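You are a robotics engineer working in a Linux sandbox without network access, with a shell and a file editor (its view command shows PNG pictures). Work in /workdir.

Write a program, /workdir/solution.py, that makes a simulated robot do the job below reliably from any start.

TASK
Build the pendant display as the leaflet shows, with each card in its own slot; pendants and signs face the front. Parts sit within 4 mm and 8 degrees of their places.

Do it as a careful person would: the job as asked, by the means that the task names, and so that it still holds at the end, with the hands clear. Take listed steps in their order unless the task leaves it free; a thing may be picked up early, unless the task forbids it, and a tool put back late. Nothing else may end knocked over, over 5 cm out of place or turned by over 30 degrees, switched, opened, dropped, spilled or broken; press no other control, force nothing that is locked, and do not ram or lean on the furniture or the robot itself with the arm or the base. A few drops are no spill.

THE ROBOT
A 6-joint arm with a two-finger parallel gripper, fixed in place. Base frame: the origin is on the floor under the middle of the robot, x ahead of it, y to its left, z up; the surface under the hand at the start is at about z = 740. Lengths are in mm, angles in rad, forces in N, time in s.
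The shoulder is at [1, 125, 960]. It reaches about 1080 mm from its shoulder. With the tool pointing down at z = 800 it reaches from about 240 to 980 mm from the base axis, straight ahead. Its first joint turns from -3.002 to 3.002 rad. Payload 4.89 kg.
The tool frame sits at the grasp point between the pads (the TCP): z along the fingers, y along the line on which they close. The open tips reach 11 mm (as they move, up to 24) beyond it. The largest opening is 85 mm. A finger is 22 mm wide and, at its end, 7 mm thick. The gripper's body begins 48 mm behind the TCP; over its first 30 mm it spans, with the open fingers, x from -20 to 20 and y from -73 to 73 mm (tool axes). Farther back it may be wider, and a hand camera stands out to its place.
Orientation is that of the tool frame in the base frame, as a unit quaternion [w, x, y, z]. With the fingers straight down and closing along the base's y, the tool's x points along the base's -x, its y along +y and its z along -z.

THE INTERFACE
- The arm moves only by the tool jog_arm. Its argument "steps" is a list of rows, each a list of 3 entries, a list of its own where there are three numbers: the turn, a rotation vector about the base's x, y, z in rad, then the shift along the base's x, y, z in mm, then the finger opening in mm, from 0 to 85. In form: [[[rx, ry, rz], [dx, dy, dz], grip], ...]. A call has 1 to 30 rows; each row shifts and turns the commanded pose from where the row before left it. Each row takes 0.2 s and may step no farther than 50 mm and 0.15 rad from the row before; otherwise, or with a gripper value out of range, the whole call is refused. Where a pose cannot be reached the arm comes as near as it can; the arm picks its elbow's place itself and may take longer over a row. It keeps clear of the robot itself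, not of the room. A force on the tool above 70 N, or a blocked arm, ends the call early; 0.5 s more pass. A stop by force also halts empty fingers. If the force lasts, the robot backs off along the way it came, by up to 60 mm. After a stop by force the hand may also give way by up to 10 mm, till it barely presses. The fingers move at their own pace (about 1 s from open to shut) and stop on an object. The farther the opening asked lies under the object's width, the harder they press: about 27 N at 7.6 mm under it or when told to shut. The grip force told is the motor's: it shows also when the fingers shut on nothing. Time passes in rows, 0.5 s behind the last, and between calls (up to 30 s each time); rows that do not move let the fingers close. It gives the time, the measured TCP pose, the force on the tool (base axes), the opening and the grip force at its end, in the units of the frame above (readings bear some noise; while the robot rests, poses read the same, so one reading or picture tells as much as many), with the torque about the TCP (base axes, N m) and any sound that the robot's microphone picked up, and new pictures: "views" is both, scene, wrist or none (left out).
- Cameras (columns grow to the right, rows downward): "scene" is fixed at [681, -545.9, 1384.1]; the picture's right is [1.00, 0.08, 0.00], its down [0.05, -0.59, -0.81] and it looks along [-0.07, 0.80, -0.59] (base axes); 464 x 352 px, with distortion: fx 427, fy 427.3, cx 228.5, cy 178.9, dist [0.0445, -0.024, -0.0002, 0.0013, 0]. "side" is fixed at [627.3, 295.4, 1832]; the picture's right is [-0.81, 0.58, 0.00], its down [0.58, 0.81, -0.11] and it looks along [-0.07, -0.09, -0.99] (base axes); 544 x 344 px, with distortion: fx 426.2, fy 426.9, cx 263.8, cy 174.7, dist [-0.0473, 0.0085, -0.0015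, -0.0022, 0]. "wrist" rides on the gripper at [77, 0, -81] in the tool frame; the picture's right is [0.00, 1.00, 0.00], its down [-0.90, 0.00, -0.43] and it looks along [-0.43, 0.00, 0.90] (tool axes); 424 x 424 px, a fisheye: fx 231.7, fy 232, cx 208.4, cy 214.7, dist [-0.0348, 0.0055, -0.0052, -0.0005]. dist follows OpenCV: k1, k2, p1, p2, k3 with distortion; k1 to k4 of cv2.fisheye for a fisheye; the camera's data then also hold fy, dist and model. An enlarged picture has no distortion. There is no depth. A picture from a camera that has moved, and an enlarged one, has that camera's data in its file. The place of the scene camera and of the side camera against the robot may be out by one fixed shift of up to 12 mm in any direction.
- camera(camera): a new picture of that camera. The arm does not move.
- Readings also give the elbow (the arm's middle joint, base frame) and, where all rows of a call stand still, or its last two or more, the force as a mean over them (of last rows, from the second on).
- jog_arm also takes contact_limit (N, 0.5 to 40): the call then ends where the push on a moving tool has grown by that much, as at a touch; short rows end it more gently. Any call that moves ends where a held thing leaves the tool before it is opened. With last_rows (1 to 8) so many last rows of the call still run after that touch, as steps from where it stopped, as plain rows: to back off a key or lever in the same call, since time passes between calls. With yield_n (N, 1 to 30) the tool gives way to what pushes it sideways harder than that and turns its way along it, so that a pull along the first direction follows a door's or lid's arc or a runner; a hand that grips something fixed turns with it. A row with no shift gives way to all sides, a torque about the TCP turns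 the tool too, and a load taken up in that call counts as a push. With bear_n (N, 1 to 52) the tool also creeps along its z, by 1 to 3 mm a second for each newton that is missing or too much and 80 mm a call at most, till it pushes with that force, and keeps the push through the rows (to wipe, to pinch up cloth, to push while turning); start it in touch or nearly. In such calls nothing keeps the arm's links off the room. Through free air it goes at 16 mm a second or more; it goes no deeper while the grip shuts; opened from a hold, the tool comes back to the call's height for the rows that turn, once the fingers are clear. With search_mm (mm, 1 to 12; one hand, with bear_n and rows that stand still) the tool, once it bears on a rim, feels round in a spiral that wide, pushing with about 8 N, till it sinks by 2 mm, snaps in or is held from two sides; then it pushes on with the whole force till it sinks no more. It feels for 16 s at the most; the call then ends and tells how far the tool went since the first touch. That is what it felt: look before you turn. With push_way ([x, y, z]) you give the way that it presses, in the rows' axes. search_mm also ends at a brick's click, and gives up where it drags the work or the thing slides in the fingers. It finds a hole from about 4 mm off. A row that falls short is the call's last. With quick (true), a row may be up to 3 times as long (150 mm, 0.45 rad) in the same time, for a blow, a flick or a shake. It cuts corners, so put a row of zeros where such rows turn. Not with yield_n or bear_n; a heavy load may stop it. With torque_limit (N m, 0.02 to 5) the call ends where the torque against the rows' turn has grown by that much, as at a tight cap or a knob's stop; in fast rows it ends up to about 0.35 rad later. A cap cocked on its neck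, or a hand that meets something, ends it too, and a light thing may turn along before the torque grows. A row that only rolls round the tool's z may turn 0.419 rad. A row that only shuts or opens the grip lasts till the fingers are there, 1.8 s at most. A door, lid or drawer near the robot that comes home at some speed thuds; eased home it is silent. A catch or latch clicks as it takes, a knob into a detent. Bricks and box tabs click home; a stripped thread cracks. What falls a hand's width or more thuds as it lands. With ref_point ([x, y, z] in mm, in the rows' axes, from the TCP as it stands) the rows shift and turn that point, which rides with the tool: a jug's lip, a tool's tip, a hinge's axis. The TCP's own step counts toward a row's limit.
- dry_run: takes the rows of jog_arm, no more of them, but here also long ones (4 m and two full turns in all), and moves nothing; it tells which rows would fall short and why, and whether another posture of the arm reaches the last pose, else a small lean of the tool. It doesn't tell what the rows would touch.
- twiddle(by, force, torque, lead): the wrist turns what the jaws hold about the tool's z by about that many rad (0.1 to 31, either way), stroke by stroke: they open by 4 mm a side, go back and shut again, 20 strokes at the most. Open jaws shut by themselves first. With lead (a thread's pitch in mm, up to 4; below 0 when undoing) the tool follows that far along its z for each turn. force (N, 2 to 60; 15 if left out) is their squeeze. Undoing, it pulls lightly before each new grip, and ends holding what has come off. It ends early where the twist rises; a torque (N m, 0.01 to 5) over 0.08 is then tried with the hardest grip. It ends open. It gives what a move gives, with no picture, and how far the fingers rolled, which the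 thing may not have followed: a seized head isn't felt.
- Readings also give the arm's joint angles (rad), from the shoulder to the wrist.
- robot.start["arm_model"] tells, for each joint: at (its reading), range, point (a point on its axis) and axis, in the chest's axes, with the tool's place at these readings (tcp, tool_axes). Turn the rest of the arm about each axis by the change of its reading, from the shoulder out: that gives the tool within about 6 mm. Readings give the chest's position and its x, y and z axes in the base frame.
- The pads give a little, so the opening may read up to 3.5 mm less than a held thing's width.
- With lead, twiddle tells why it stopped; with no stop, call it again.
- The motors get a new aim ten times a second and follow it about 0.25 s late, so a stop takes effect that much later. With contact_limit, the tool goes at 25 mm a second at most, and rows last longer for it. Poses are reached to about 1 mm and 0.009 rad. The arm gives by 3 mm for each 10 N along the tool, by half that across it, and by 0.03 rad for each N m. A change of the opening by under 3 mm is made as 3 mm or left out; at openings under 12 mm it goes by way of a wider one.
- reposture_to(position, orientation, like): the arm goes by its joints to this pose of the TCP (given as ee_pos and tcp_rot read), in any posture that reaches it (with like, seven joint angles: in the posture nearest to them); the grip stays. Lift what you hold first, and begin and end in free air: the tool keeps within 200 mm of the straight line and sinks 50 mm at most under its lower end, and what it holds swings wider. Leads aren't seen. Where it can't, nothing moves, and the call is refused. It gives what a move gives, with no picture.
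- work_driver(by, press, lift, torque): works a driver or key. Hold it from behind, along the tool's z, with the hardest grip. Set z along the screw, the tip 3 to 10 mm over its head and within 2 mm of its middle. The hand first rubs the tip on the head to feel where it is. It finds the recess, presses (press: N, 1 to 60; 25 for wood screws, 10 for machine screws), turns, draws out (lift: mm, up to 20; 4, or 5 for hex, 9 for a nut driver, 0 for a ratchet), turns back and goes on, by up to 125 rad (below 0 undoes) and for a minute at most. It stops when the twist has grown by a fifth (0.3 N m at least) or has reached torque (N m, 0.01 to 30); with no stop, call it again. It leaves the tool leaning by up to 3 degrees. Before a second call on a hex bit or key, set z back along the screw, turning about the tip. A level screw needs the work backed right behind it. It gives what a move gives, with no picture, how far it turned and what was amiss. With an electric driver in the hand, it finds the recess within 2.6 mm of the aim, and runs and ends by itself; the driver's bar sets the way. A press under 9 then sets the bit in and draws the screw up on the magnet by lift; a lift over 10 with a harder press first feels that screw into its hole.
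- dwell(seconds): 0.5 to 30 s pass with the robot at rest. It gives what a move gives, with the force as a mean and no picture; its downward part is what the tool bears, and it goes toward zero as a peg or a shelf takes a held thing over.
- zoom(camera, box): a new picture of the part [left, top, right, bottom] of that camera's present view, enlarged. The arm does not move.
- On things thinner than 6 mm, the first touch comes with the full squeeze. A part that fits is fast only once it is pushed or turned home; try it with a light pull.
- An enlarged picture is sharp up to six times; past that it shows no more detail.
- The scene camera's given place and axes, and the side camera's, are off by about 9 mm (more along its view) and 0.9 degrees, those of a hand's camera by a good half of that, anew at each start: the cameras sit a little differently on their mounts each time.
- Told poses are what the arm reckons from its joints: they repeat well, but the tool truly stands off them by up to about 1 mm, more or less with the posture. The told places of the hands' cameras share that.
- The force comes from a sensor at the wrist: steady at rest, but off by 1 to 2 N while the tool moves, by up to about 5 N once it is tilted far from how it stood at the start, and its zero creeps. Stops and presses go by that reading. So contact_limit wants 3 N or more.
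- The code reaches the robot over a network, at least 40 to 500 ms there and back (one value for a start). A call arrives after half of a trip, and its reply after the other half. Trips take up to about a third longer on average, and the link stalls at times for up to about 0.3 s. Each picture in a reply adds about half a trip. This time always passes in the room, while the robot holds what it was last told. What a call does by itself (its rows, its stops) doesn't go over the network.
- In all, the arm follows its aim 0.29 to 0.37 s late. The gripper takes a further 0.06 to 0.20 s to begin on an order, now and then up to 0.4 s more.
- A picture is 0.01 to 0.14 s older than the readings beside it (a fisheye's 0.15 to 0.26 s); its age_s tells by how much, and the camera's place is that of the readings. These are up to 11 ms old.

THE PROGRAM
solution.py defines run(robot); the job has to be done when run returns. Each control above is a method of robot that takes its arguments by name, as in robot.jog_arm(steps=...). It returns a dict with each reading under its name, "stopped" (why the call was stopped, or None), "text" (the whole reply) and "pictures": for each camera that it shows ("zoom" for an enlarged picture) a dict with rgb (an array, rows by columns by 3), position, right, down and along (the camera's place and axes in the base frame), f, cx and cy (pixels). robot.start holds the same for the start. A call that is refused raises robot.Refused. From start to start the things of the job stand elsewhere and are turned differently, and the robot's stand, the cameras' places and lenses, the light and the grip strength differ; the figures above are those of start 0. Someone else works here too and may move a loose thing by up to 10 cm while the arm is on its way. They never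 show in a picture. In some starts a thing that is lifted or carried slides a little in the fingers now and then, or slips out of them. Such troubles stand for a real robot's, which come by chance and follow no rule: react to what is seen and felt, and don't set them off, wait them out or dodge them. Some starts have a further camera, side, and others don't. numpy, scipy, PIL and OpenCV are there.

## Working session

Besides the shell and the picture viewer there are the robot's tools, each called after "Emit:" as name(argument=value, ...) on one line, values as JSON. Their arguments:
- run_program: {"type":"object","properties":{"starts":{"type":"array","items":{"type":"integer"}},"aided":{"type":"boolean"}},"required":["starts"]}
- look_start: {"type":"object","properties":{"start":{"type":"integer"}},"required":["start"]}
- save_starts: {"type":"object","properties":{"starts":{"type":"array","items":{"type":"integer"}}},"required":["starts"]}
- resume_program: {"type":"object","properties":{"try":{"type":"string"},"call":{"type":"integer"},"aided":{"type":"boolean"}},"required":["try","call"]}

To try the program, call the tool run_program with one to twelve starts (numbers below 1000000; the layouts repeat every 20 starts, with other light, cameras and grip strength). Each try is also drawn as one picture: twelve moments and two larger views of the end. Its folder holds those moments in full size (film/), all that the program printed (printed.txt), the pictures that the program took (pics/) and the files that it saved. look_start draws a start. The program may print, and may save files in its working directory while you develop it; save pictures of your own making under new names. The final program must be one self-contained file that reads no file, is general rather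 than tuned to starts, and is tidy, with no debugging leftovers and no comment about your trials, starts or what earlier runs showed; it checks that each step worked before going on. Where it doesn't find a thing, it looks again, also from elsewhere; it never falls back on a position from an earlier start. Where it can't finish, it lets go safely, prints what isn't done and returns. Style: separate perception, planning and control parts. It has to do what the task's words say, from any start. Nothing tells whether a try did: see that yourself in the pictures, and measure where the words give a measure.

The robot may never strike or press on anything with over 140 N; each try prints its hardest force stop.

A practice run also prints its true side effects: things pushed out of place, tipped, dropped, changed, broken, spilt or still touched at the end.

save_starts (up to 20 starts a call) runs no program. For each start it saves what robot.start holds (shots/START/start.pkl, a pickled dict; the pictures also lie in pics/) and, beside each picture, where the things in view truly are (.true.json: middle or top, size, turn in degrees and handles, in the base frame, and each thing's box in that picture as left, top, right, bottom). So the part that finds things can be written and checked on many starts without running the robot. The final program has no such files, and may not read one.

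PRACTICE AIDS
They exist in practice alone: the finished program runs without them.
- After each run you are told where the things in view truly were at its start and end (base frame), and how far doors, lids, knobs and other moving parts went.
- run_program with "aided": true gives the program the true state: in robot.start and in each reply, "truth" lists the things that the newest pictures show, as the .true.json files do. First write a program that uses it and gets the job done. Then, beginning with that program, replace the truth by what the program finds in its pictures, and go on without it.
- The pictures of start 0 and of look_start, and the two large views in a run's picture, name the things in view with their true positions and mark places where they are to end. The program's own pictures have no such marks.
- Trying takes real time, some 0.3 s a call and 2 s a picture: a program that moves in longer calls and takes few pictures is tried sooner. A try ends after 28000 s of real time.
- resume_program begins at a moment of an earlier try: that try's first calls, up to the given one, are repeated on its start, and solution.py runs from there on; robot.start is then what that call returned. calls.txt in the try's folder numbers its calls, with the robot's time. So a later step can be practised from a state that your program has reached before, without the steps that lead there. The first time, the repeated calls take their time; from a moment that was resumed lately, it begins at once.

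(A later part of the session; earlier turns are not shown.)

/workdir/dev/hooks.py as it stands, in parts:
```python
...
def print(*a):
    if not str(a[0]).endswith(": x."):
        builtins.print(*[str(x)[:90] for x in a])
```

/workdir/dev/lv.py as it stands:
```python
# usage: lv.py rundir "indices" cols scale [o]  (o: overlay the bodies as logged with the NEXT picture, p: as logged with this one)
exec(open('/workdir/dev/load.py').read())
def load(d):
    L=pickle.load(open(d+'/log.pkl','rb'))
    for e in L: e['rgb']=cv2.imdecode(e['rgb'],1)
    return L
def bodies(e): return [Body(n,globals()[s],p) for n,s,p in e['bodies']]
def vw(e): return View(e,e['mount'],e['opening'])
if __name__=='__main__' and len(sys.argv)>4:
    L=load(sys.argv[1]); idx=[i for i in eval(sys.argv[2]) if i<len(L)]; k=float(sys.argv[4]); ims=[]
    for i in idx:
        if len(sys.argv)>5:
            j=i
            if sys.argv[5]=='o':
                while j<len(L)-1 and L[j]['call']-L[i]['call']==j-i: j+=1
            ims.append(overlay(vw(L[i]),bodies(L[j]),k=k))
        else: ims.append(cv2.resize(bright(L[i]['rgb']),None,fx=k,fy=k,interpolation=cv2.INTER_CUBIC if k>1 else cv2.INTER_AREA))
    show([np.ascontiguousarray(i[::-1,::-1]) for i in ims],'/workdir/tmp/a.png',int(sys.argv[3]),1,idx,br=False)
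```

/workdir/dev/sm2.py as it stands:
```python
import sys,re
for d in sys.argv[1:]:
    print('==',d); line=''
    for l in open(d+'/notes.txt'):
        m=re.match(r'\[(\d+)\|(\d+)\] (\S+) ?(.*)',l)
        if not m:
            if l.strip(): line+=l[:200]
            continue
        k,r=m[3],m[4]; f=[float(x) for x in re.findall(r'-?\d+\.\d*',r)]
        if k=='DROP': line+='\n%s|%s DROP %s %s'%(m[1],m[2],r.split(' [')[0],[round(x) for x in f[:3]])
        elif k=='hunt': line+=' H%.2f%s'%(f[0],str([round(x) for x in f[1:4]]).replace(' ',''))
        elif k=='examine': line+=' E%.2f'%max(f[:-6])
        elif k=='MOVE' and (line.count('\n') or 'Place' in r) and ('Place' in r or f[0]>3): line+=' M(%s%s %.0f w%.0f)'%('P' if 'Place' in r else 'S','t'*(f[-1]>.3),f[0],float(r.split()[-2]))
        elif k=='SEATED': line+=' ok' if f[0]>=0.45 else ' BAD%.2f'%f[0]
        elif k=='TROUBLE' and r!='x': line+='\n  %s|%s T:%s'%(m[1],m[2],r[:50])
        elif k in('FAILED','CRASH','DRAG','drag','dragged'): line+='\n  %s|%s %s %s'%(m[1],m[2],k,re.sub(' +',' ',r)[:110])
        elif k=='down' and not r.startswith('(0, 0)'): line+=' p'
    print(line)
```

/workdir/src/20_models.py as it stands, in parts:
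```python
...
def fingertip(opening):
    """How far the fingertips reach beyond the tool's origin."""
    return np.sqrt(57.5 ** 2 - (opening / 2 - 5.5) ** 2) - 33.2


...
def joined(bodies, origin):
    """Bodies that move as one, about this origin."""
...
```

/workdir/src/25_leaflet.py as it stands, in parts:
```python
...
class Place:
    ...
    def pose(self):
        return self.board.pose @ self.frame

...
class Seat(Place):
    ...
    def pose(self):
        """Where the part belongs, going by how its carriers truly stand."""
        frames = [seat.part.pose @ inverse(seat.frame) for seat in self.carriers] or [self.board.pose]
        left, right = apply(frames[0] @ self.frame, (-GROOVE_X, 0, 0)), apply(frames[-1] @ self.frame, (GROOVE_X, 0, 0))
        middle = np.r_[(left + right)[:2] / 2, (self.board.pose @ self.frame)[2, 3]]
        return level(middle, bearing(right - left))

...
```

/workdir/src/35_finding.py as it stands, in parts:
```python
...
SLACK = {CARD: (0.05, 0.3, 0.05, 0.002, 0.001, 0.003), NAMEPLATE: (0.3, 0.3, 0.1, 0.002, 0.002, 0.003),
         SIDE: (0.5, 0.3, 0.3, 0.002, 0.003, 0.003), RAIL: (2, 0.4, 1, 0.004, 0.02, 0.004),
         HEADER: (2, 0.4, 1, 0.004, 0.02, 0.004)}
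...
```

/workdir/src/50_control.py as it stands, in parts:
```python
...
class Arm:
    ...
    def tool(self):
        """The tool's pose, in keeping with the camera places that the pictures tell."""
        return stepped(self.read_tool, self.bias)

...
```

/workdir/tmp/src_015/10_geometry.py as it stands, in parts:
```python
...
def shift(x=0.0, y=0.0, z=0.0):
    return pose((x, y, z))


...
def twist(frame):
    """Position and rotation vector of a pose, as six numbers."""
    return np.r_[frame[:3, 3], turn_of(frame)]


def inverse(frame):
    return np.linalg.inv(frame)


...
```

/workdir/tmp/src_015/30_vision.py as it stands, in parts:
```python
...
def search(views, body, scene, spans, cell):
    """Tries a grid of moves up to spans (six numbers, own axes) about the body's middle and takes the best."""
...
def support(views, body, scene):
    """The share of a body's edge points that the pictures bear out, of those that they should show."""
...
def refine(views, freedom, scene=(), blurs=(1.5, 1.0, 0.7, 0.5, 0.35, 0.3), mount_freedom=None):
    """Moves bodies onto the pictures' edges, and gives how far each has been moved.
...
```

```bash
cd /workdir; python3 dev/sm2.py runs/016_* | grep -v "FAILED" | cut -c1-260
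```

```text
== runs/016_start15
 E0.86 ok E0.36 H1.64[545,269,818] E0.80 p p p p p p p p ok p p p p p p p p p p p p p p p
  178|57 T:the side does not go into its place p p p p p p p p p p p p p p p
  223|63 T:the side does not go into its place
  225|63 T:the side does not go into its place E0.29 H1.72[503,400,817] E0.79 ok ok ok M(Pt 18 w18) E0.87 ok
389|128 DROP black ring card [896, 34, 901] H1.49[886,46,777] E0.72 M(Pt 23 w2) E0.89
  431|144 DRAG black ring card -10.412149822864276 [404.908 385.881 784.331 3.14 0.093 -0. ] [-29.948 -1.771 0. ]
  437|144 drag [-0.9 -0.2 3.5] [ 0.832 2.209 -1.382 -0.006 0.002 -0. ]
  438|144 dragged [ 1.2 -0.3 3. ] [-28.142 2.599 -1.082 -0.008 0.003 -0. ] E0.93
  444|146 DRAG black ring card -10.324702497730474 [378.909 383.743 784.135 -2.939 1.111 0. ] [-22.502 19.841 0. ]
  450|146 drag [-1.4 -0.4 3.4] [ 1.399 -0.415 -1.266 0.001 0.001 0.002]
  451|146 dragged [ 0.1 -1.5 3.1] [-27.756 -0.972 -1.566 -0.001 0.001 0.002] E0.91
  457|148 DRAG black ring card -10.363736597285413 [359.852 401.803 784.087 2.861 1.299 -0. ] [-19.747 -22.585 0. ]
  462|148 drag [-1.5 -0.5 2.9] [ 0.328 1.329 -1.423 -0.004 -0.001 -0.004]
  463|148 dragged [-0.1 0.7 3.4] [-29.522 1.524 -1.423 -0.005 0.001 -0.002] E0.93
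480|152 DROP black diamond card [688, 111, 856] H1.69[738,33,787] E0.74 M(P 11 w2) p p E0.88
  541|172 T:the part slipped out of the fingers H1.00[736,33,765] E0.50 H1.49[735,39,767] E0.81 M(Pt 35 w2) E0.90
  592|191 DRAG black diamond card -10.517729539969505 [429.641 363.266 785.724 -2.468 1.944 0. ] [-7.019 29.167 0. ]
  598|191 drag [-0.2 0.9 2.3] [1.065 0.934 0.538 0.004 0.001 0.001]
  599|191 dragged [-0.3 -2.2 2.5] [-29.227 1.153 0.638 0.002 0.005 0.001] E0.91
  605|193 DRAG black diamond card -10.154662691253172 [422.678 391.249 785.405 2.738 1.54 -0. ] [-15.58 -25.637 0. ]
  610|193 drag [-0.3 0.2 2.6] [-1.606 0.506 0.03 -0.004 0.002 -0. ]
  611|193 dragged [-0.5 0.6 2.9] [-31.979 0.592 -0.37 0. -0.001 -0.003] E0.90
  618|195 DRAG black diamond card -10.203479732066342 [407.373 365.816 785.51 1.953 2.461 -0. ] [ 6.808 -29.217 0. ]
  623|195 drag [-0.7 -0.8 2.6] [-0.57 -0.536 -0.097 0.001 -0.001 -0.007]
  624|195 dragged [-1.3 1.1 3.1] [-30.574 -0.442 0.003 -0. 0. -0.007] E0.88 M(P 20 w4)
644|201 DROP header [576, 387, 948] H1.90[407,379,763] E0.73 M(P 19 w58) p p p p p E0.47 H1.69[511,463,886] E0.89
732|229 DROP black round card [711, 143, 855] H0.98[768,89,784] E0.44 H1.14[772,86,784] E0.81 p ok
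791|248 DROP black bar card [778, 80, 914] H1.11[833,30,781] E0.62 M(P 22 w2) p p E0.89
  854|268 T:the part slipped out of the fingers H2.59[822,-76,759] E0.76 M(P 5 w62) E0.88 M(P 21 w44)
  908|286 T:the black bar card is not between the fingers E0.10 H2.93[408,519,760] E0.85 M(P 21 w44) E0.84 ok
1001|316 DROP teal bar card [560, 233, 833] H0.59[545,212,806] E0.28 H1.55[514,138,754] E0.81 M(P 13 w44) E0.90 ok
1084|344 DROP teal ring card [903, -16, 871] H1.70[893,-40,759] E0.90 M(P 6 w44) E0.85 M(P 3 w44) E0.86 M(P 19 w44)
  1162|368 T:the teal ring card is not where it was E0.92 M(P 20 w44)
  1190|376 T:the part slipped out of the fingers H1.52[789,-74,775] E0.87
  1225|390 T:the part slipped out of the fingers H1.38[607,190,834] E0.81 ok
1275|408 DROP teal diamond card [857, -71, 886] H1.75[886,-101,778] E0.75 M(P 16 w2) E0.88 ok
1349|432 DROP teal round card [694, 114, 893] H0.57[690,90,796] E0.30 H1.71[638,10,751] E0.87 M(P 15 w44) E0.90
  1405|452 T:the part slipped out of the fingers H1.69[733,-26,775] E0.90 p ok
1459|469 DROP white round card [817, 26, 886] H2.36[861,-37,761] E0.87 M(P 4 w44)
  1491|482 T:the part slipped out of the fingers H2.98[400,503,762] E0.93 M(P 19 w44) E0.76 p p p p p p p p ok
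1590|508 DROP white bar card [832, -121, 857] H1.93[840,-125,775] E0.73 ok
1640|525 DROP white ring card [835, 87, 900] H1.79[845,86,775] E0.83 ok
1690|543 DROP white diamond card [671, 88, 873] H2.81[667,32,764] E0.94 M(P 18 w44) p p p p p p p p p p p p p p p
  1762|559 T:the white diamond card does not go into its place
  1764|559 T:the part slipped out of the fingers H2.56[799,-45,760] E0.89 M(P 20 w44) E0.77 p ok
  1830|580 T:there is no free way for the arm E0.47 H0.92[457,392,789] E0.24 E0.26 H0.74[483,369,782] E0.27 E0.28 H1.03[488,349,788] E0.46 E0.21
1907|608 DROP nameplate [577, 115, 793] H2.25[570,72,741] E0.90
  1927|618 DRAG nameplate -17.25 [570.171 72.296 767.33 3.125 0.323 -0. ] [-53.838 -11.246 0. ]
  1933|618 drag [-1.1 -1.3 2. ] [ 0.27 -1.863 0.679 -0.001 -0.001 -0.004]
  1934|618 dragged [0.3 0.8 2.6] [-54.879 -1.94 0.779 0.001 0.001 -0.004] E0.83 M(P 22 w32) E0.12 H2.26[532,412,760] E0.73
  1988|638 DRAG nameplate -10.677066032080978 [535.506 410.034 784.963 -3.126 0.314 0. ] [-29.401 5.963 0. ]
  1993|638 drag [-0.8 -0.2 2.3] [ 1.789 -1.673 -0.114 -0.003 0.003 -0.001]
  1994|638 dragged [ 0.4 -0.9 2.5] [-27.783 -0.573 -0.314 -0.005 0.003 -0.001] E0.78
  2002|640 DRAG nameplate -10.777391070312412 [508.7 415.002 785.148 1.482 2.77 -0. ] [-24.958 -16.647 0. ]
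  2007|640 drag [-0.8 0.3 2.4] [ 0.887 0.424 0.236 -0.005 0.003 -0.005]
  2008|640 dragged [0.4 0.6 3.8] [ 1.559 -29.058 0.136 -0.003 0.002 -0.005] E0.81
== runs/016_start2
 ok ok ok ok ok
160|66 DROP black ring card [825, 91, 903] H2.31[808,60,755] E0.73 M(P 7 w62) E0.85 M(P 21 w44)
  216|85 T:the rack is not where it was p p p E0.72 ok
283|101 DROP black diamond card [805, -45, 906] H1.62[813,-68,789] E0.85 ok
333|120 DROP black round card [818, -23, 906] H1.62[808,-2,780] E0.85 M(Pt 18 w62)
  360|132 T:the black round card is not between the fingers E0.43 H1.41[813,-17,780] E0.78 M(Pt 19 w62)
  397|148 T:the black round card is not between the fingers E0.40 H1.66[822,-43,780] E0.76
  427|162 DRAG black round card 0.4298947264531989 [823.119 -56.058 826.621 1.922 2.485 -0. ] [ 13.829 -53.233 0. ]
  431|162 drag [ 0.6 -1.9 3.9] [ 1.223 1.659 0.423 -0.001 -0.003 0.002]
  432|162 dragged [ 0.5 -0.2 1. ] [-53.734 1.227 1.723 -0.001 -0.003 0.002] E0.16 H2.44[818,-70,762] E0.80
  456|174 DRAG black round card 7.158504165380673 [819.708 -76.304 789.581 -1.805 -2.303 -0.238] [ 7.18 -29.128 0. ]
  462|174 drag [ 0.6 -0.3 3.3] [-0.376 0.275 0.39 0.001 -0. -0.002]
  463|174 dragged [0.7 0. 0.4] [-29.475 -0.184 -6.371 0.001 -0. -0.002] E0.32 H2.44[818,-70,762] E0.80
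  488|186 DRAG black round card 12.00998410392771 [819.791 -76.609 789.848 -1.809 -2.3 -0.238] [ 7.072 -29.154 0. ]
  494|186 drag [ 1. -0.5 2.7] [ 1.005 -2.112 0.753 0.002 -0.002 0. ]
  495|186 dragged [0.4 0.3 0.6] [-27.607 -2.537 -5.774 0.003 -0.002 -0.002] E0.29 H2.47[817,-71,762] E0.80 M(P 2 w2)
531|200 DROP teal round card [912, -86, 841] H2.16[895,-56,785] E0.77 M(P 4 w62) E0.88 M(P 20 w44) E0.79 ok
638|233 DROP black bar card [832, 15, 918] H2.57[804,11,761] E0.75 M(P 2 w44) E0.81 M(P 20 w44) E0.75 p p p ok
746|263 DROP teal bar card [752, 169, 909] H0.80[770,167,861] E0.53 H1.78[788,60,744] E0.79 M(P 4 w62)
  782|278 T:the tray is not where it was E0.80 M(P 6 w62) E0.83 M(P 22 w44) p p p p p p p p p p p p p p p
  879|297 T:the teal bar card does not go into its place p p p p p p p p p p p p p p p
  925|302 T:the teal bar card does not go into its place
  928|302 T:the teal bar card does not go into its place E0.83 M(P 25 w44) p p p p p p p p p p p p p p p
  1000|313 T:the teal bar card does not go into its place E0.81
  1030|323 T:the teal bar card is not where it was E0.74 ok
1073|335 DROP teal ring card [814, 48, 906] H1.97[816,8,761] E0.84 M(P 2 w44) E0.79 M(P 20 w44) E0.79 ok
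1181|367 DROP teal diamond card [774, -9, 906] H1.96[770,-43,761] E0.79 M(P 2 w44) E0.77 M(P 20 w44) E0.84 ok M(P 7 w44)
  1276|396 T:the teal round card is not where it was E0.76 M(P 7 w44) E0.80 p ok
1343|414 DROP white round card [823, 67, 903] H2.75[789,52,751] E0.73 M(P 7 w62) E0.82 M(P 20 w44) E0.77 ok
1444|445 DROP white bar card [800, -39, 902] H2.59[789,-90,761] E0.82 M(P 21 w44) p p p p p p p p p p p p p p p
  1518|461 T:the white bar card does not go into its place
  1524|463 T:there is no free way for the arm
  1526|463 T:there is no free way for the arm E0.83 M(P 2 w44) E0.81 M(P 20 w44) E0.76 ok
1620|487 DROP white ring card [854, 58, 903] H2.60[845,31,761] E0.81 M(P 2 w44) E0.81 M(P 20 w44) p E0.76 p ok
1730|518 DROP white diamond card [844, -67, 903] H1.70[858,-77,781] E0.69 ok
1781|537 DROP header [536, 252, 903] H1.74[495,291,761] E0.89
  1796|543 DRAG header -10.788182918775142 [495.582 290.981 787.465 1.238 2.887 -0. ] [ 20.682 -21.732 0. ]
  1801|543 drag [ 0.5 -1. 5.5] [ 0.03 0.751 0.272 0.002 -0.002 -0. ]
  1802|543 dragged [-1.6 0.4 5.8] [-30.739 0.735 0.272 0.002 -0.002 -0. ] E0.46 H2.20[507,281,760] E0.75
  1823|551 DRAG header -10.749483933475716 [507.479 281.399 787.202 2.317 2.121 -0. ] [ -2.641 -29.884 -0. ]
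  1829|551 drag [ 0. -1.3 5.1] [-0.323 -0.481 0.106 0.004 -0.003 -0.004]
  1830|551 dragged [-0.1 1.7 5.3] [-29.847 -0.583 0.106 0.005 -0.002 -0.004] E0.22 H2.20[507,275,760] E0.71
  1850|559 DRAG header -9.884555206461467 [506.894 276.293 787.211 0.19 3.136 -0. ] [29.78 -3.623 0. ]
  1855|559 drag [-1.1 0.4 5.2] [-1.398 -1.524 0.474 0.001 -0.003 0. ]
  1856|559 dragged [-2.2 -0.1 5.9] [-31.265 -1.921 0.274 0.003 -0.001 0. ] E0.45 H2.26[523,274,760] E0.72
1888|569 DROP nameplate [781, -145, 912] H1.90[779,-145,774] E0.79 p p p ok
== runs/016_start5
 ok E0.31 H1.44[557,-1,818] E0.72 ok ok ok ok ok
198|71 DROP black ring card [776, 11, 833] H1.78[810,-4,783] E0.83 M(P 11 w44)
  231|84 T:the tray is not where it was
  239|87 T:the tray is not where it was
  241|87 T:the tray is not where it was E0.88 M(P 11 w44) E0.85 M(P 2 w44)
  282|98 T:the black ring card is not where it was E0.13 H2.28[368,287,760] E0.84 M(P 2 w44) E0.91 M(P 21 w44) E0.82 p ok
394|131 DROP black diamond card [747, -108, 901] H2.22[768,-93,770] E0.70 M(P 13 w44)
  416|142 T:the black diamond card is not where it was E0.63 M(P 4 w44)
  439|149 T:the tray is not where it was
  446|152 T:the tray is not where it was
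  448|152 T:the tray is not where it was E0.65 M(P 6 w44) E0.91
  486|162 DRAG black diamond card -10.643125882086728 [372.837 344.717 784.477 2.896 1.218 -0. ] [-20.982 -21.442 0. ]
  492|162 drag [-0.6 -1.4 2.2] [ 1.352 -1.688 -1.249 -0.001 0. -0.006]
  493|162 dragged [-0.3 0.7 2.9] [-28.62 -2.72 -1.149 0. 0.003 -0.006] E0.89
  500|164 DRAG black diamond card -10.599285058286835 [355.249 327.923 784.316 2.215 2.228 -0. ] [ 0.165 -30. 0. ]
  505|164 drag [ 0.2 -1. 1.8] [-0.844 0.571 -1.108 -0.001 -0.001 -0.002]
  506|164 dragged [-0.1 0.7 2.8] [-31.047 1.005 -1.108 0.001 0.002 -0.002] E0.84 M(P 6 w44)
  525|169 T:the tray is not where it was
  533|172 T:the tray is not where it was
  535|172 T:the tray is not where it was E0.81 M(P 22 w44) E0.82 ok
603|190 DROP black round card [830, -50, 914] H2.09[873,-117,762] E0.80 M(P 3 w44) E0.92 M(P 22 w44) E0.75 p p p ok
713|222 DROP black bar card [774, 14, 915] H1.68[775,16,775] E0.83 ok
765|240 DROP teal bar card [634, -9, 830] H1.80[653,-53,760] E0.87 M(P 20 w44) E0.85 ok
848|267 DROP teal ring card [822, -16, 887] H2.13[841,-34,782] E0.91 M(P 7 w44) p p p p p p p p p p p p p p p
  920|283 T:the teal ring card does not go into its place p p p p p p p p p p p p p p p
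  968|289 T:the teal ring card does not go into its place
  970|289 T:the teal ring card does not go into its place E0.31 H1.60[853,-22,760] E0.84 M(P 2 w44) E0.78 M(P 19 w44) p p p p p p p p E0.89 ok
1103|324 DROP teal diamond card [834, -119, 885] H1.82[838,-126,775] E0.90 p ok
1156|341 DROP teal round card [723, 2, 888] H1.74[709,-37,762] E0.80 M(P 19 w44) E0.89 ok
1232|366 DROP white round card [819, -36, 796] H2.07[809,-57,770] E0.79 M(P 13 w44)
  1257|378 T:the white round card is not where it was E0.79 M(P 14 w44) p E0.84 ok
1328|397 DROP white bar card [769, -115, 872] H2.64[789,-117,759] E0.82 M(P 20 w44) E0.81 ok
1405|421 DROP white ring card [743, 87, 872] H3.15[709,69,743] E0.68 M(P 19 w44) p p p p E0.83 ok
1490|445 DROP white diamond card [736, 27, 870] H2.66[760,31,759] E0.80 M(P 20 w44) E0.79 ok
1570|471 DROP header [446, 267, 902] H1.60[447,275,773] E0.90 M(P 20 w4) E0.83 M(P 21 w4) E0.82 ok
1691|517 DROP nameplate [708, -88, 793] H2.32[713,-83,759] E0.72 M(P 20 w32) E0.42 H1.95[406,245,794] E0.76 M(P 20 w3) E0.62 BAD0.33 E0.60
  1813|560 DRAG nameplate -15.222497207982265 [657.438 116.426 808.112 0.153 3.138 -0. ] [54.74 -5.345 0. ]
  1818|560 drag [ 0.3 -3.7 1.8] [-2.974 -0.353 -1.073 0.004 0.012 -0.005]
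  1819|560 dragged [ 0.4 -3.7 -0.8] [-58.268 -0.681 0.827 0.004 0.012 -0.005] E0.23 H1.78[658,116,769] E0.82
  1844|572 DRAG nameplate -15.283056481710034 [659.977 116.648 809.208 -1.047 2.962 0. ] [62.213 50.295 0. ]
  1849|572 drag [-1.3 -3.1 1.3] [-2.15 -1.087 0.062 0. 0.007 0.006]
  1850|572 dragged [-0.1 -3.3 -1.5] [-83.101 -0.049 1.262 0. 0.007 0.006] E0.23 H1.82[658,116,769] E0.87
  1875|584 DRAG nameplate -10.929141198139888 [660.088 117.004 809.292 0.167 3.137 -0. ] [54.69 -5.828 0. ]
  1880|584 drag [-1. -2.9 1.5] [-3.312 1.024 0.425 0.002 0.014 0.003]
  1881|584 dragged [ 0.6 -2.9 -0.8] [-58.762 1.602 1.925 0.002 0.014 0.003] E0.24 H1.79[658,116,769] E0.84 M(S 7 w3) ok ok ok ok ok ok ok ok ok ok ok ok ok ok ok
```

```bash
cd /workdir; awk -F'[][|]' '$2>=60 && $2<=182' runs/016_start15/notes.txt | grep -v "orient\|STOP" | cut -c1-150 | sed 's/  */ /g' | awk 'NR<=75'
```

```text
[62|26] examine side [(0.36)] [0.257 1.539 3.604 0.025 0.007 0.052]
[74|34] base 0.84 [-0.487 -0.561 -0.656 0. -0. 0.006]
[74|34] tray 0.83 [ 0.403 -0.499 -0.491 0. 0. -0.005]
[74|34] rack 0.89 [ 0.783 -0.003 -0.91 -0. -0. -0.001]
[74|34] hunt [((1.64), [545.0, 269.0, 818.0]), ((1.19), [543.0, 267.0, 819.0]), ((0.83), [536.0, 272.0, 822.0])]
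[79|36] examine side [(0.8)] [ 0.016 -0.056 -0.413 -0.002 0.001 0.001]
[79|36] MOVE left side side 0.4 Seat [-130. 15. 8. 0. 0. 1.571] [20. 0. 70.298 0. 3.142 0. ] 12.0 0.0
[81|37] pick side [-0.113 0.093 0.233 0.002 0.001 -0.002]
[85|39] pick side [0.239 0.042 0.051 0. 0. 0.001]
[87|39] grip 12.0 [0.1 0.2 0.4]
[91|41] base 0.87 [-2.64 0.164 0.418 0. -0. -0.003]
[91|41] held 0.44 [-0.311 0.156 0.058 0.001 -0.001 -0.001]
[91|41] miss 2.18 [-0.1 -2.737 10.659 -0.005 -0.003 0.004]
[94|43] base 0.83 [-0.261 0.009 0.256 0. -0. 0.001]
[94|43] held 0.48 [-0.926 0.053 0.337 0.001 -0.002 -0.001]
[94|43] miss 1.9 [ 0.744 -1.684 -0.583 -0.01 -0.005 0.003]
[97|45] base 0.89 [ 0.462 -0.237 0.079 -0. 0. -0.001]
[97|45] held 0.46 [-0.155 -0.35 0.38 0.001 -0.001 -0.001]
[97|45] miss 0.73 [-0.619 0.398 -0.904 0.001 0.002 0. ]
[99|45] down (0, 0) True [-1.271 0.674 17.6 0.005 0.002 0. ] 17.6 [-0.4 -0.8 0.6]
[101|45] down (0, -4.5) True [-0.984 -3.056 17.7 0.005 0.002 -0.001] 17.7 [-0.7 0.2 0.3]
[103|45] down (0, 0) True [-1.195 0.437 17.417 0.004 0.003 -0.001] 17.4 [ 0.7 -0.2 0.2]
[105|45] down (-1.5, 0) True [-1.262 0.472 16.017 0.004 0.003 0. ] 16.0 [ 0.3 -0.3 -0.9]
[107|45] down (1.5, 0) True [ 0.241 0.743 18.417 0.004 0.003 0. ] 18.4 [-0.4 -1. -0.2]
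[109|45] down (0, 1.3) True [-0.974 2.035 17.678 0.003 0.001 0. ] 17.7 [ 0.1 -1. 0.2]
[111|45] down (0, -1.3) True [-0.561 0.046 17.644 0.006 -0. -0.001] 17.6 [-0.7 0.2 0.5]
[113|45] down (-3, 0) True [-2.839 0.35 14.42 -0.001 -0.002 0. ] 14.4 [ 0.2 1.4 -0.6]
[115|45] down (3, 0) True [ 1.677 0.385 19.994 -0.003 0.002 0. ] 20.0 [-0.7 -1.3 0. ]
[117|45] down (-1.5, 1.3) True [-1.59 1.486 12.894 -0.003 0.002 0. ] 12.9 [ 0.3 -0.5 -0.4]
[121|46] base 0.73 [-1.138 -1.332 -0.211 0. -0. 0.008]
[121|46] rival 0.79
[121|46] SEATED left side 0.79 [-0.132 0.116 -0.068 0. 0.003 0.001]
[121|46] MOVE right side side 0.0 Seat [130. 15. 8. 0. 0. 1.571] [20. 0. 70.298 0. 3.142 0. ] 12.0 0.0
[123|47] pick side [ 0.764 1.158 -0.115 0.001 -0. 0. ]
[127|49] pick side [ 0.41 -0.294 -0.119 0.001 0. 0. ]
[129|49] grip 12.0 [-0.8 -0.3 0.4]
[133|51] base 0.82 [-0.471 0.327 0.601 0. 0. 0.001]
[133|51] held 0.47 [-0.291 -0.2 0.415 -0.001 -0.002 0.003]
[133|51] miss 1.54 [ -0.2 -1.722 145.217 0. -0.001 -0.006]
[137|53] base 0.91 [ 0.454 -0.107 0.017 -0. 0. -0.002]
[137|53] held 0.57 [-1.5 0.125 -0.114 -0.001 -0. 0.004]
[137|53] miss 1.67 [ 1.298 -0.684 2.348 0.001 0.002 -0.006]
[140|55] base 0.9 [-0.296 0.315 -0.013 -0. 0. 0. ]
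[140|55] held 0.47 [-0.826 -0.294 0.154 0. -0.001 -0.004]
[140|55] miss 1.31 [ 0.339 -0.788 1.716 0. 0. 0.01 ]
[143|57] base 0.89 [ 0.121 -0.486 -0.07 0. 0. -0.002]
[143|57] held 0.42 [-1.148 -0.132 0.06 0.001 -0.001 -0.004]
[143|57] miss 1.45 [ 1.001 -0.724 1.433 -0.004 0.001 0.005]
[146|57] down (0, 0) True [-0.43 -0.463 15.717 -0.002 0. -0.002] 15.7 [2.2 0.8 1.2]
[148|57] down (0, -4.5) True [-0.68 -3.494 15.572 0.004 -0.002 -0.003] 15.6 [-1.2 1.4 0.6]
[150|57] down (0, 0) True [-0.726 -0.152 15.869 -0.001 -0.002 -0.002] 15.9 [ 0.8 -0.1 0.9]
[152|57] down (-1.5, 0) True [-3.098 -0.251 16.35 -0.001 0.002 -0.002] 16.4 [0.3 0. 1.1]
[154|57] down (1.5, 0) True [ 0.588 -0.184 15.822 0. -0.005 0. ] 15.8 [0.5 0. 0.6]
[156|57] down (0, 1.3) True [-0.522 1.061 16.237 -0.002 -0.004 -0.002] 16.2 [ 1.1 -0.4 0.3]
[158|57] down (0, -1.3) True [-0.969 -0.505 16.339 0.005 0.001 -0.002] 16.3 [-0.4 -0.1 1. ]
[160|57] down (-3, 0) True [-3.459 0.154 16.253 0.003 0.002 -0.002] 16.3 [-0.3 -0.5 1.2]
[162|57] down (3, 0) True [ 2.298 -0.187 16.105 0.004 -0. -0.002] 16.1 [-0.2 -0.4 0.4]
[164|57] down (-1.5, 1.3) True [-1.837 1.188 16.253 0.003 0.002 -0.002] 16.3 [ 0.9 -0.6 0.4]
[166|57] down (1.5, -1.3) True [ 0.583 -0.223 16.324 0.007 0.001 -0.003] 16.3 [-1.2 0.3 0.5]
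[168|57] down (1.5, 1.3) True [ 1.04 0.764 16.252 -0.004 -0.003 -0.002] 16.3 [-0.1 -1. 0.5]
[170|57] down (-1.5, -1.3) True [-2.346 -1.464 16.635 0.001 0.001 -0.004] 16.6 [-0.8 0. 0.6]
[172|57] down (-4.5, 0) True [-5.282 0.001 16.75 -0.001 0.002 -0.004] 16.8 [ 0.6 -0.3 0.1]
[174|57] down (4.5, 0) True [ 3.346 0.102 16.535 0.001 0.001 -0.004] 16.5 [-0.6 -0.5 0.9]
[176|57] down (-6, 0) True [-7.01 -0.117 16.535 0.001 0.001 -0.004] 16.5 [-0.6 0.1 0.5]
[178|57] down (6, 0) True [ 4.7 0.232 16.535 0.001 0.001 -0.004] 16.5 [-0.2 -0.3 0.1]
[178|57] TROUBLE the side does not go into its place
```

```bash
cd /workdir; awk -F'[][|]' '$2>=35 && $2<=62' runs/016_start15/notes.txt | grep -v "orient\|STOP" | cut -c1-150 | sed 's/  */ /g' | tail -18; python3 dev/lv.py runs/016_start15 "[20,21,40,41,52,53,56,57]" 4 0.9 o
```

```text
[38|17] pick side [-0.114 0.127 -0.081 0. -0. -0.001]
[40|17] grip 12.0 [0.2 0.2 0.6]
[44|19] base 0.92 [ 1.411 -0.158 -0.363 0. -0. -0.002]
[44|19] held 0.77 [ 0.114 0.002 -0.428 0. 0.001 0. ]
[44|19] miss 2.1 [-1.702 1.098 72.245 -0.005 0.002 0.003]
[47|21] base 0.83 [-0.674 -0.173 0.358 0. -0. -0.001]
[47|21] held 0.8 [-0.238 -0.044 -0.126 -0.001 -0.001 0.001]
[47|21] miss 1.01 [ 0.379 -0.826 -0.847 -0.004 0. 0.003]
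[50|23] base 0.83 [-0.085 -0.205 0.079 0. -0. -0.001]
[50|23] held 0.8 [-0.179 -0.016 -0.086 -0.001 -0.001 0.002]
[50|23] miss 0.48 [-0.094 0.356 -0.068 -0.003 0.001 0.003]
[52|23] down (0, 0) True [ 0.322 0.021 4.787 0.002 -0.002 0.003] 4.8 [-0.1 1.2 -0.3]
[53|23] down (0, 0) False [ 1.087 -0.25 2.235 -0.001 -0.005 0.003] 2.2 [-0.4 1.2 16.7]
[57|24] base 0.45 [-2.51 -3.046 0.374 -0. 0. -0.046]
[57|24] rival 0.79
[57|24] SEATED left side 0.79 [-1.775 0.402 4.139 0.007 0.057 0.004]
[62|26] examine side [(0.36)] [0.257 1.539 3.604 0.025 0.007 0.052]
```

View /workdir/tmp/a.png

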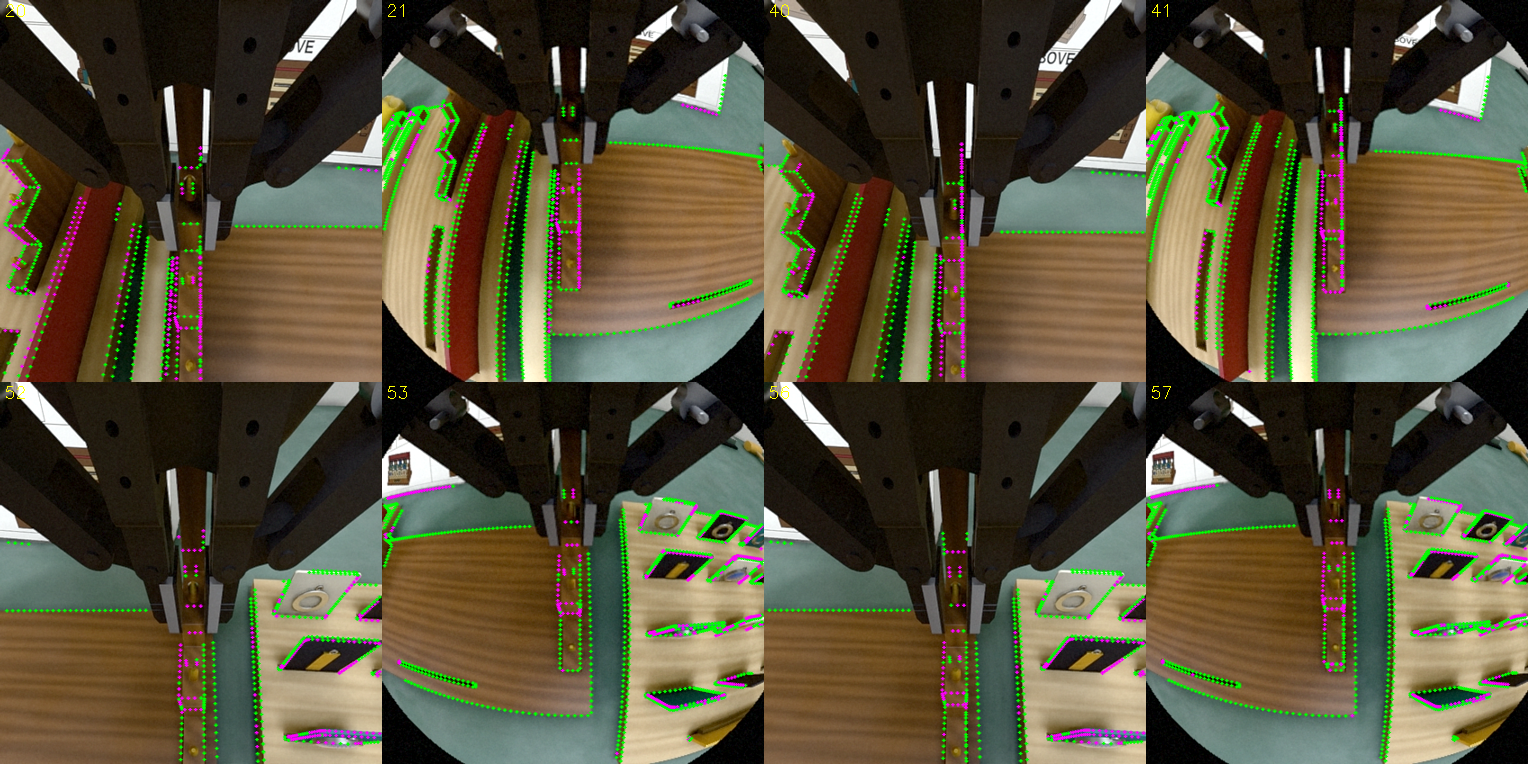

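```bash
cd /workdir; cat > tmp/t52.py <<'E'
exec(open('/workdir/dev/lv.py').read().split("if __name__")[0])
def note(*a): pass
for d in sys.argv[2:]:
    L=load(d); i=0; taken=None; last=-9
    while i<len(L):
        e=L[i]
        if e['held'] is None or e['held'].split()[-1]!=sys.argv[1]: i+=1; taken=None; continue
        j=i+1
        if j<len(L) and L[j]['call']==e['call']+1: j+=1
        views=[vw(x) for x in L[i:j]]
        if taken is None: taken=e['grasp']; print()
        B=bodies(L[min(j,len(L)-1)]); tool=views[0].tool
        part=min((b for b in bodies(e) if b.name==e['held']),key=lambda b:np.linalg.norm(b.middle-tool[:3,3]))
        scene=[b for b in bodies(e) if not np.allclose(b.pose,part.pose)]
        part.pose=tool@inverse(taken); pads=tool@shift(z=fingertip(e['opening'])-4)
        g=joined([part],pads); refine(views,{g:SLACK[part.shape]},scene); s0=support(views,g,scene); t0=twist(inverse(pads)@g.pose)
        g=joined([part],pads); g.pose=g.pose@shift(z=9); search(views,g,scene,np.array([3,0,11,0,0.08,0]),1.0)
        refine(views,{g:(1,0.3,1,0.002,0.02,0.003)},scene); s1=support(views,g,scene)
        print(d[5:],i,round(s0,2),t0[[0,2,4]].round(2),'|',round(s1,2),twist(inverse(pads)@g.pose)[[0,2,4]].round(2),end=' ;; ' )
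        i=j
E
python3 tmp/t52.py side runs/016_start15 runs/016_start5 runs/016_start2 runs/013_start10 runs/015_start15 | sed 's/  */ /g;s/;; [0-9a-z_]*/;;/g' | cut -c1-330
```

```text
016_start15 18 0.77 [ 0.1 -0.43 0. ] | 0.78 [ 0.39 -1.3 0.01] ;; 20 0.8 [-0.23 -0.12 -0. ] | 0.76 [-0.79 1.52 0.02] ;; 22 0.79 [-0.22 -0.13 -0. ] | 0.74 [-1.12 1.89 0.03] ;;
016_start15 40 0.44 [-0.3 0.06 -0. ] | 0.8 [ 1.33 10.94 -0.09] ;; 42 0.47 [-0.93 0.33 -0. ] | 0.83 [ 1.26 10.96 -0.08] ;; 44 0.46 [-0.16 0.38 -0. ] | 0.83 [ 1.28 10.92 -0.09] ;;
016_start15 50 0.47 [-0.29 0.41 -0. ] | 0.74 [-0.11 10.41 -0. ] ;; 52 0.56 [-1.5 -0.11 -0. ] | 0.82 [ 0.01 12.98 -0.01] ;; 54 0.47 [-0.83 0.15 -0. ] | 0.81 [-0.09 13.05 -0.01] ;; 56 0.41 [-1.15 0.06 -0. ] | 0.83 [-0.07 12.92 -0. ] ;; 58 0.49 [-0.57 0.12 -0. ] | 0.79 [ 0.52 14.43 0.09] ;; 59 0.5 [-1.03 0.09 -0. ] | 0.76 [ 1.32 13
016_start15 81 0.71 [ 0.18 -0.4 -0. ] | 0.73 [ 0.39 -1.01 -0.01] ;; 83 0.8 [ 0.22 -0.44 -0. ] | 0.8 [ 0.42 -1.01 -0.01] ;; 85 0.8 [ 0.22 -0.39 -0. ] | 0.81 [ 0.41 -0.96 -0.01] ;;
016_start5 15 0.75 [-0.96 0.04 -0. ] | 0.75 [-2.11 12.36 -0.02] ;; 16 0.77 [ 0.76 -0.09 -0. ] | 0.77 [ 1.31 2.12 -0.03] ;; 17 0.85 [ 0.23 0.01 -0. ] | 0.82 [-0.07 5.78 -0.02] ;;
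016_start5 33 0.65 [ 0.36 -0.07 0. ] | 0.77 [ 1.34 14.4 0.02] ;; 34 0.81 [-0.01 -0.01 0. ] | 0.78 [0.35 9.72 0.02] ;; 35 0.82 [-0.1 0.01 0. ] | 0.7 [-0.49 8.18 -0.01] ;;
016_start5 40 0.71 [0.11 0.05 0. ] | 0.71 [-0.62 2.74 0.06] ;; 41 0.77 [0.14 0.11 0. ] | 0.77 [-0.13 0.7 0.02] ;; 43 0.77 [0.15 0.17 0. ] | 0.79 [-0.12 0.78 0.01] ;;
016_start2 16 0.64 [-0.09 -0.18 0. ] | 0.64 [-1.12 2.71 0.07] ;; 18 0.78 [ 0.27 -0.5 0. ] | 0.78 [-0.68 1.25 0.05] ;; 20 0.83 [ 0.18 -0.44 0. ] | 0.84 [-0.24 -0.18 0.03] ;;
016_start2 26 0.53 [ 0.22 -0.43 0. ] | 0.49 [-1.12 3.33 0.09] ;; 28 0.79 [-0.15 0.01 0. ] | 0.8 [-0.18 0.01 0. ] ;; 30 0.75 [-0.21 -0.01 0. ] | 0.76 [-0.26 0.06 0. ] ;; 32 0.84 [-0.11 -0.12 0. ] | 0.84 [-0.3 0.21 0.01] ;;
013_start10 28 0.72 [-0.38 0. -0. ] | 0.73 [-1.18 2.24 0.03] ;; 30 0.69 [-0.47 0.12 -0. ] | 0.7 [-0.8 0.92 0.01] ;; 32 0.69 [-0.47 0.06 -0. ] | 0.7 [-0.75 0.68 0.01] ;;
013_start10 38 0.63 [-0.04 -0.02 0. ] | 0.64 [-0.84 4.18 0.1 ] ;; 40 0.79 [ 0.01 -0.18 0. ] | 0.77 [-0.67 2.04 0.04] ;; 42 0.75 [ 0.1 -0.03 0. ] | 0.76 [ 0.16 -0.36 0. ] ;;
015_start15 20 0.73 [-0.01 -0.18 0. ] | 0.73 [ 0.12 -0.37 0.01] ;; 22 0.83 [ 0.27 -0.17 -0. ] | 0.83 [ 0.36 -0.6 0. ] ;; 24 0.79 [ 0.16 -0.04 -0. ] | 0.8 [ 0.14 -0.29 0.01] ;; 26 0.75 [ 0.02 0.01 -0. ] | 0.75 [ 0.11 -0.19 -0.01] ;;
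015_start15 32 0.73 [ 0.37 -0.3 0. ] | 0.7 [-1.25 4.77 0.07] ;; 34 0.74 [ 0.44 -0.17 -0. ] | 0.73 [ 0.64 -0.69 -0. ] ;; 36 0.75 [ 0.4 -0.13 -0. ] | 0.76 [ 0.56 -0.55 0. ] ;;
015_start15 54 0.65 [-0.52 -0.36 -0. ] | 0.63 [-0.55 3.16 0.08] ;; 56 0.75 [-0.53 -0.22 -0. ] | 0.72 [-0.75 2.86 0.06] ;; 58 0.74 [-0.49 -0.17 -0. ] | 0.7 [-0.59 3.09 0.07] ;; 60 0.7 [-0.5 -0.16 -0. ] | 0.7 [-0.39 -0.46 -0.01] ;;
```

```bash
cd /workdir; ls; wc -l src/*.py dev/*.py; ls runs | tail -20
```

```text
__pycache__
dev
pics
runs
shots
solution.py
src
src_old
start0
tmp
   133 src/10_geometry.py
   191 src/20_models.py
   159 src/25_leaflet.py
   242 src/30_vision.py
   284 src/35_finding.py
   182 src/37_hunting.py
   156 src/40_planning.py
   243 src/45_grasps.py
   158 src/50_control.py
   265 src/55_survey.py
   263 src/60_job.py
     2 dev/cards.py
    42 dev/collect.py
    10 dev/drops.py
     8 dev/ed.py
    30 dev/geo.py
    54 dev/hooks.py
    33 dev/inject.py
    34 dev/load.py
    18 dev/lv.py
    19 dev/show.py
    22 dev/sm.py
    18 dev/sm2.py
    12 dev/truth.py
    14 dev/x1.py
    16 dev/x2.py
    26 dev/x3.py
    39 dev/x_lib.py
  2673 total
010_start7
010_start9
011_start11
011_start12
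011_start4
011_start7
012_start17
012_start18
012_start19
013_start10
013_start13
014_start0
014_start15
014_start17
014_start2
015_start15
015_start2
016_start15
016_start2
016_start5
```

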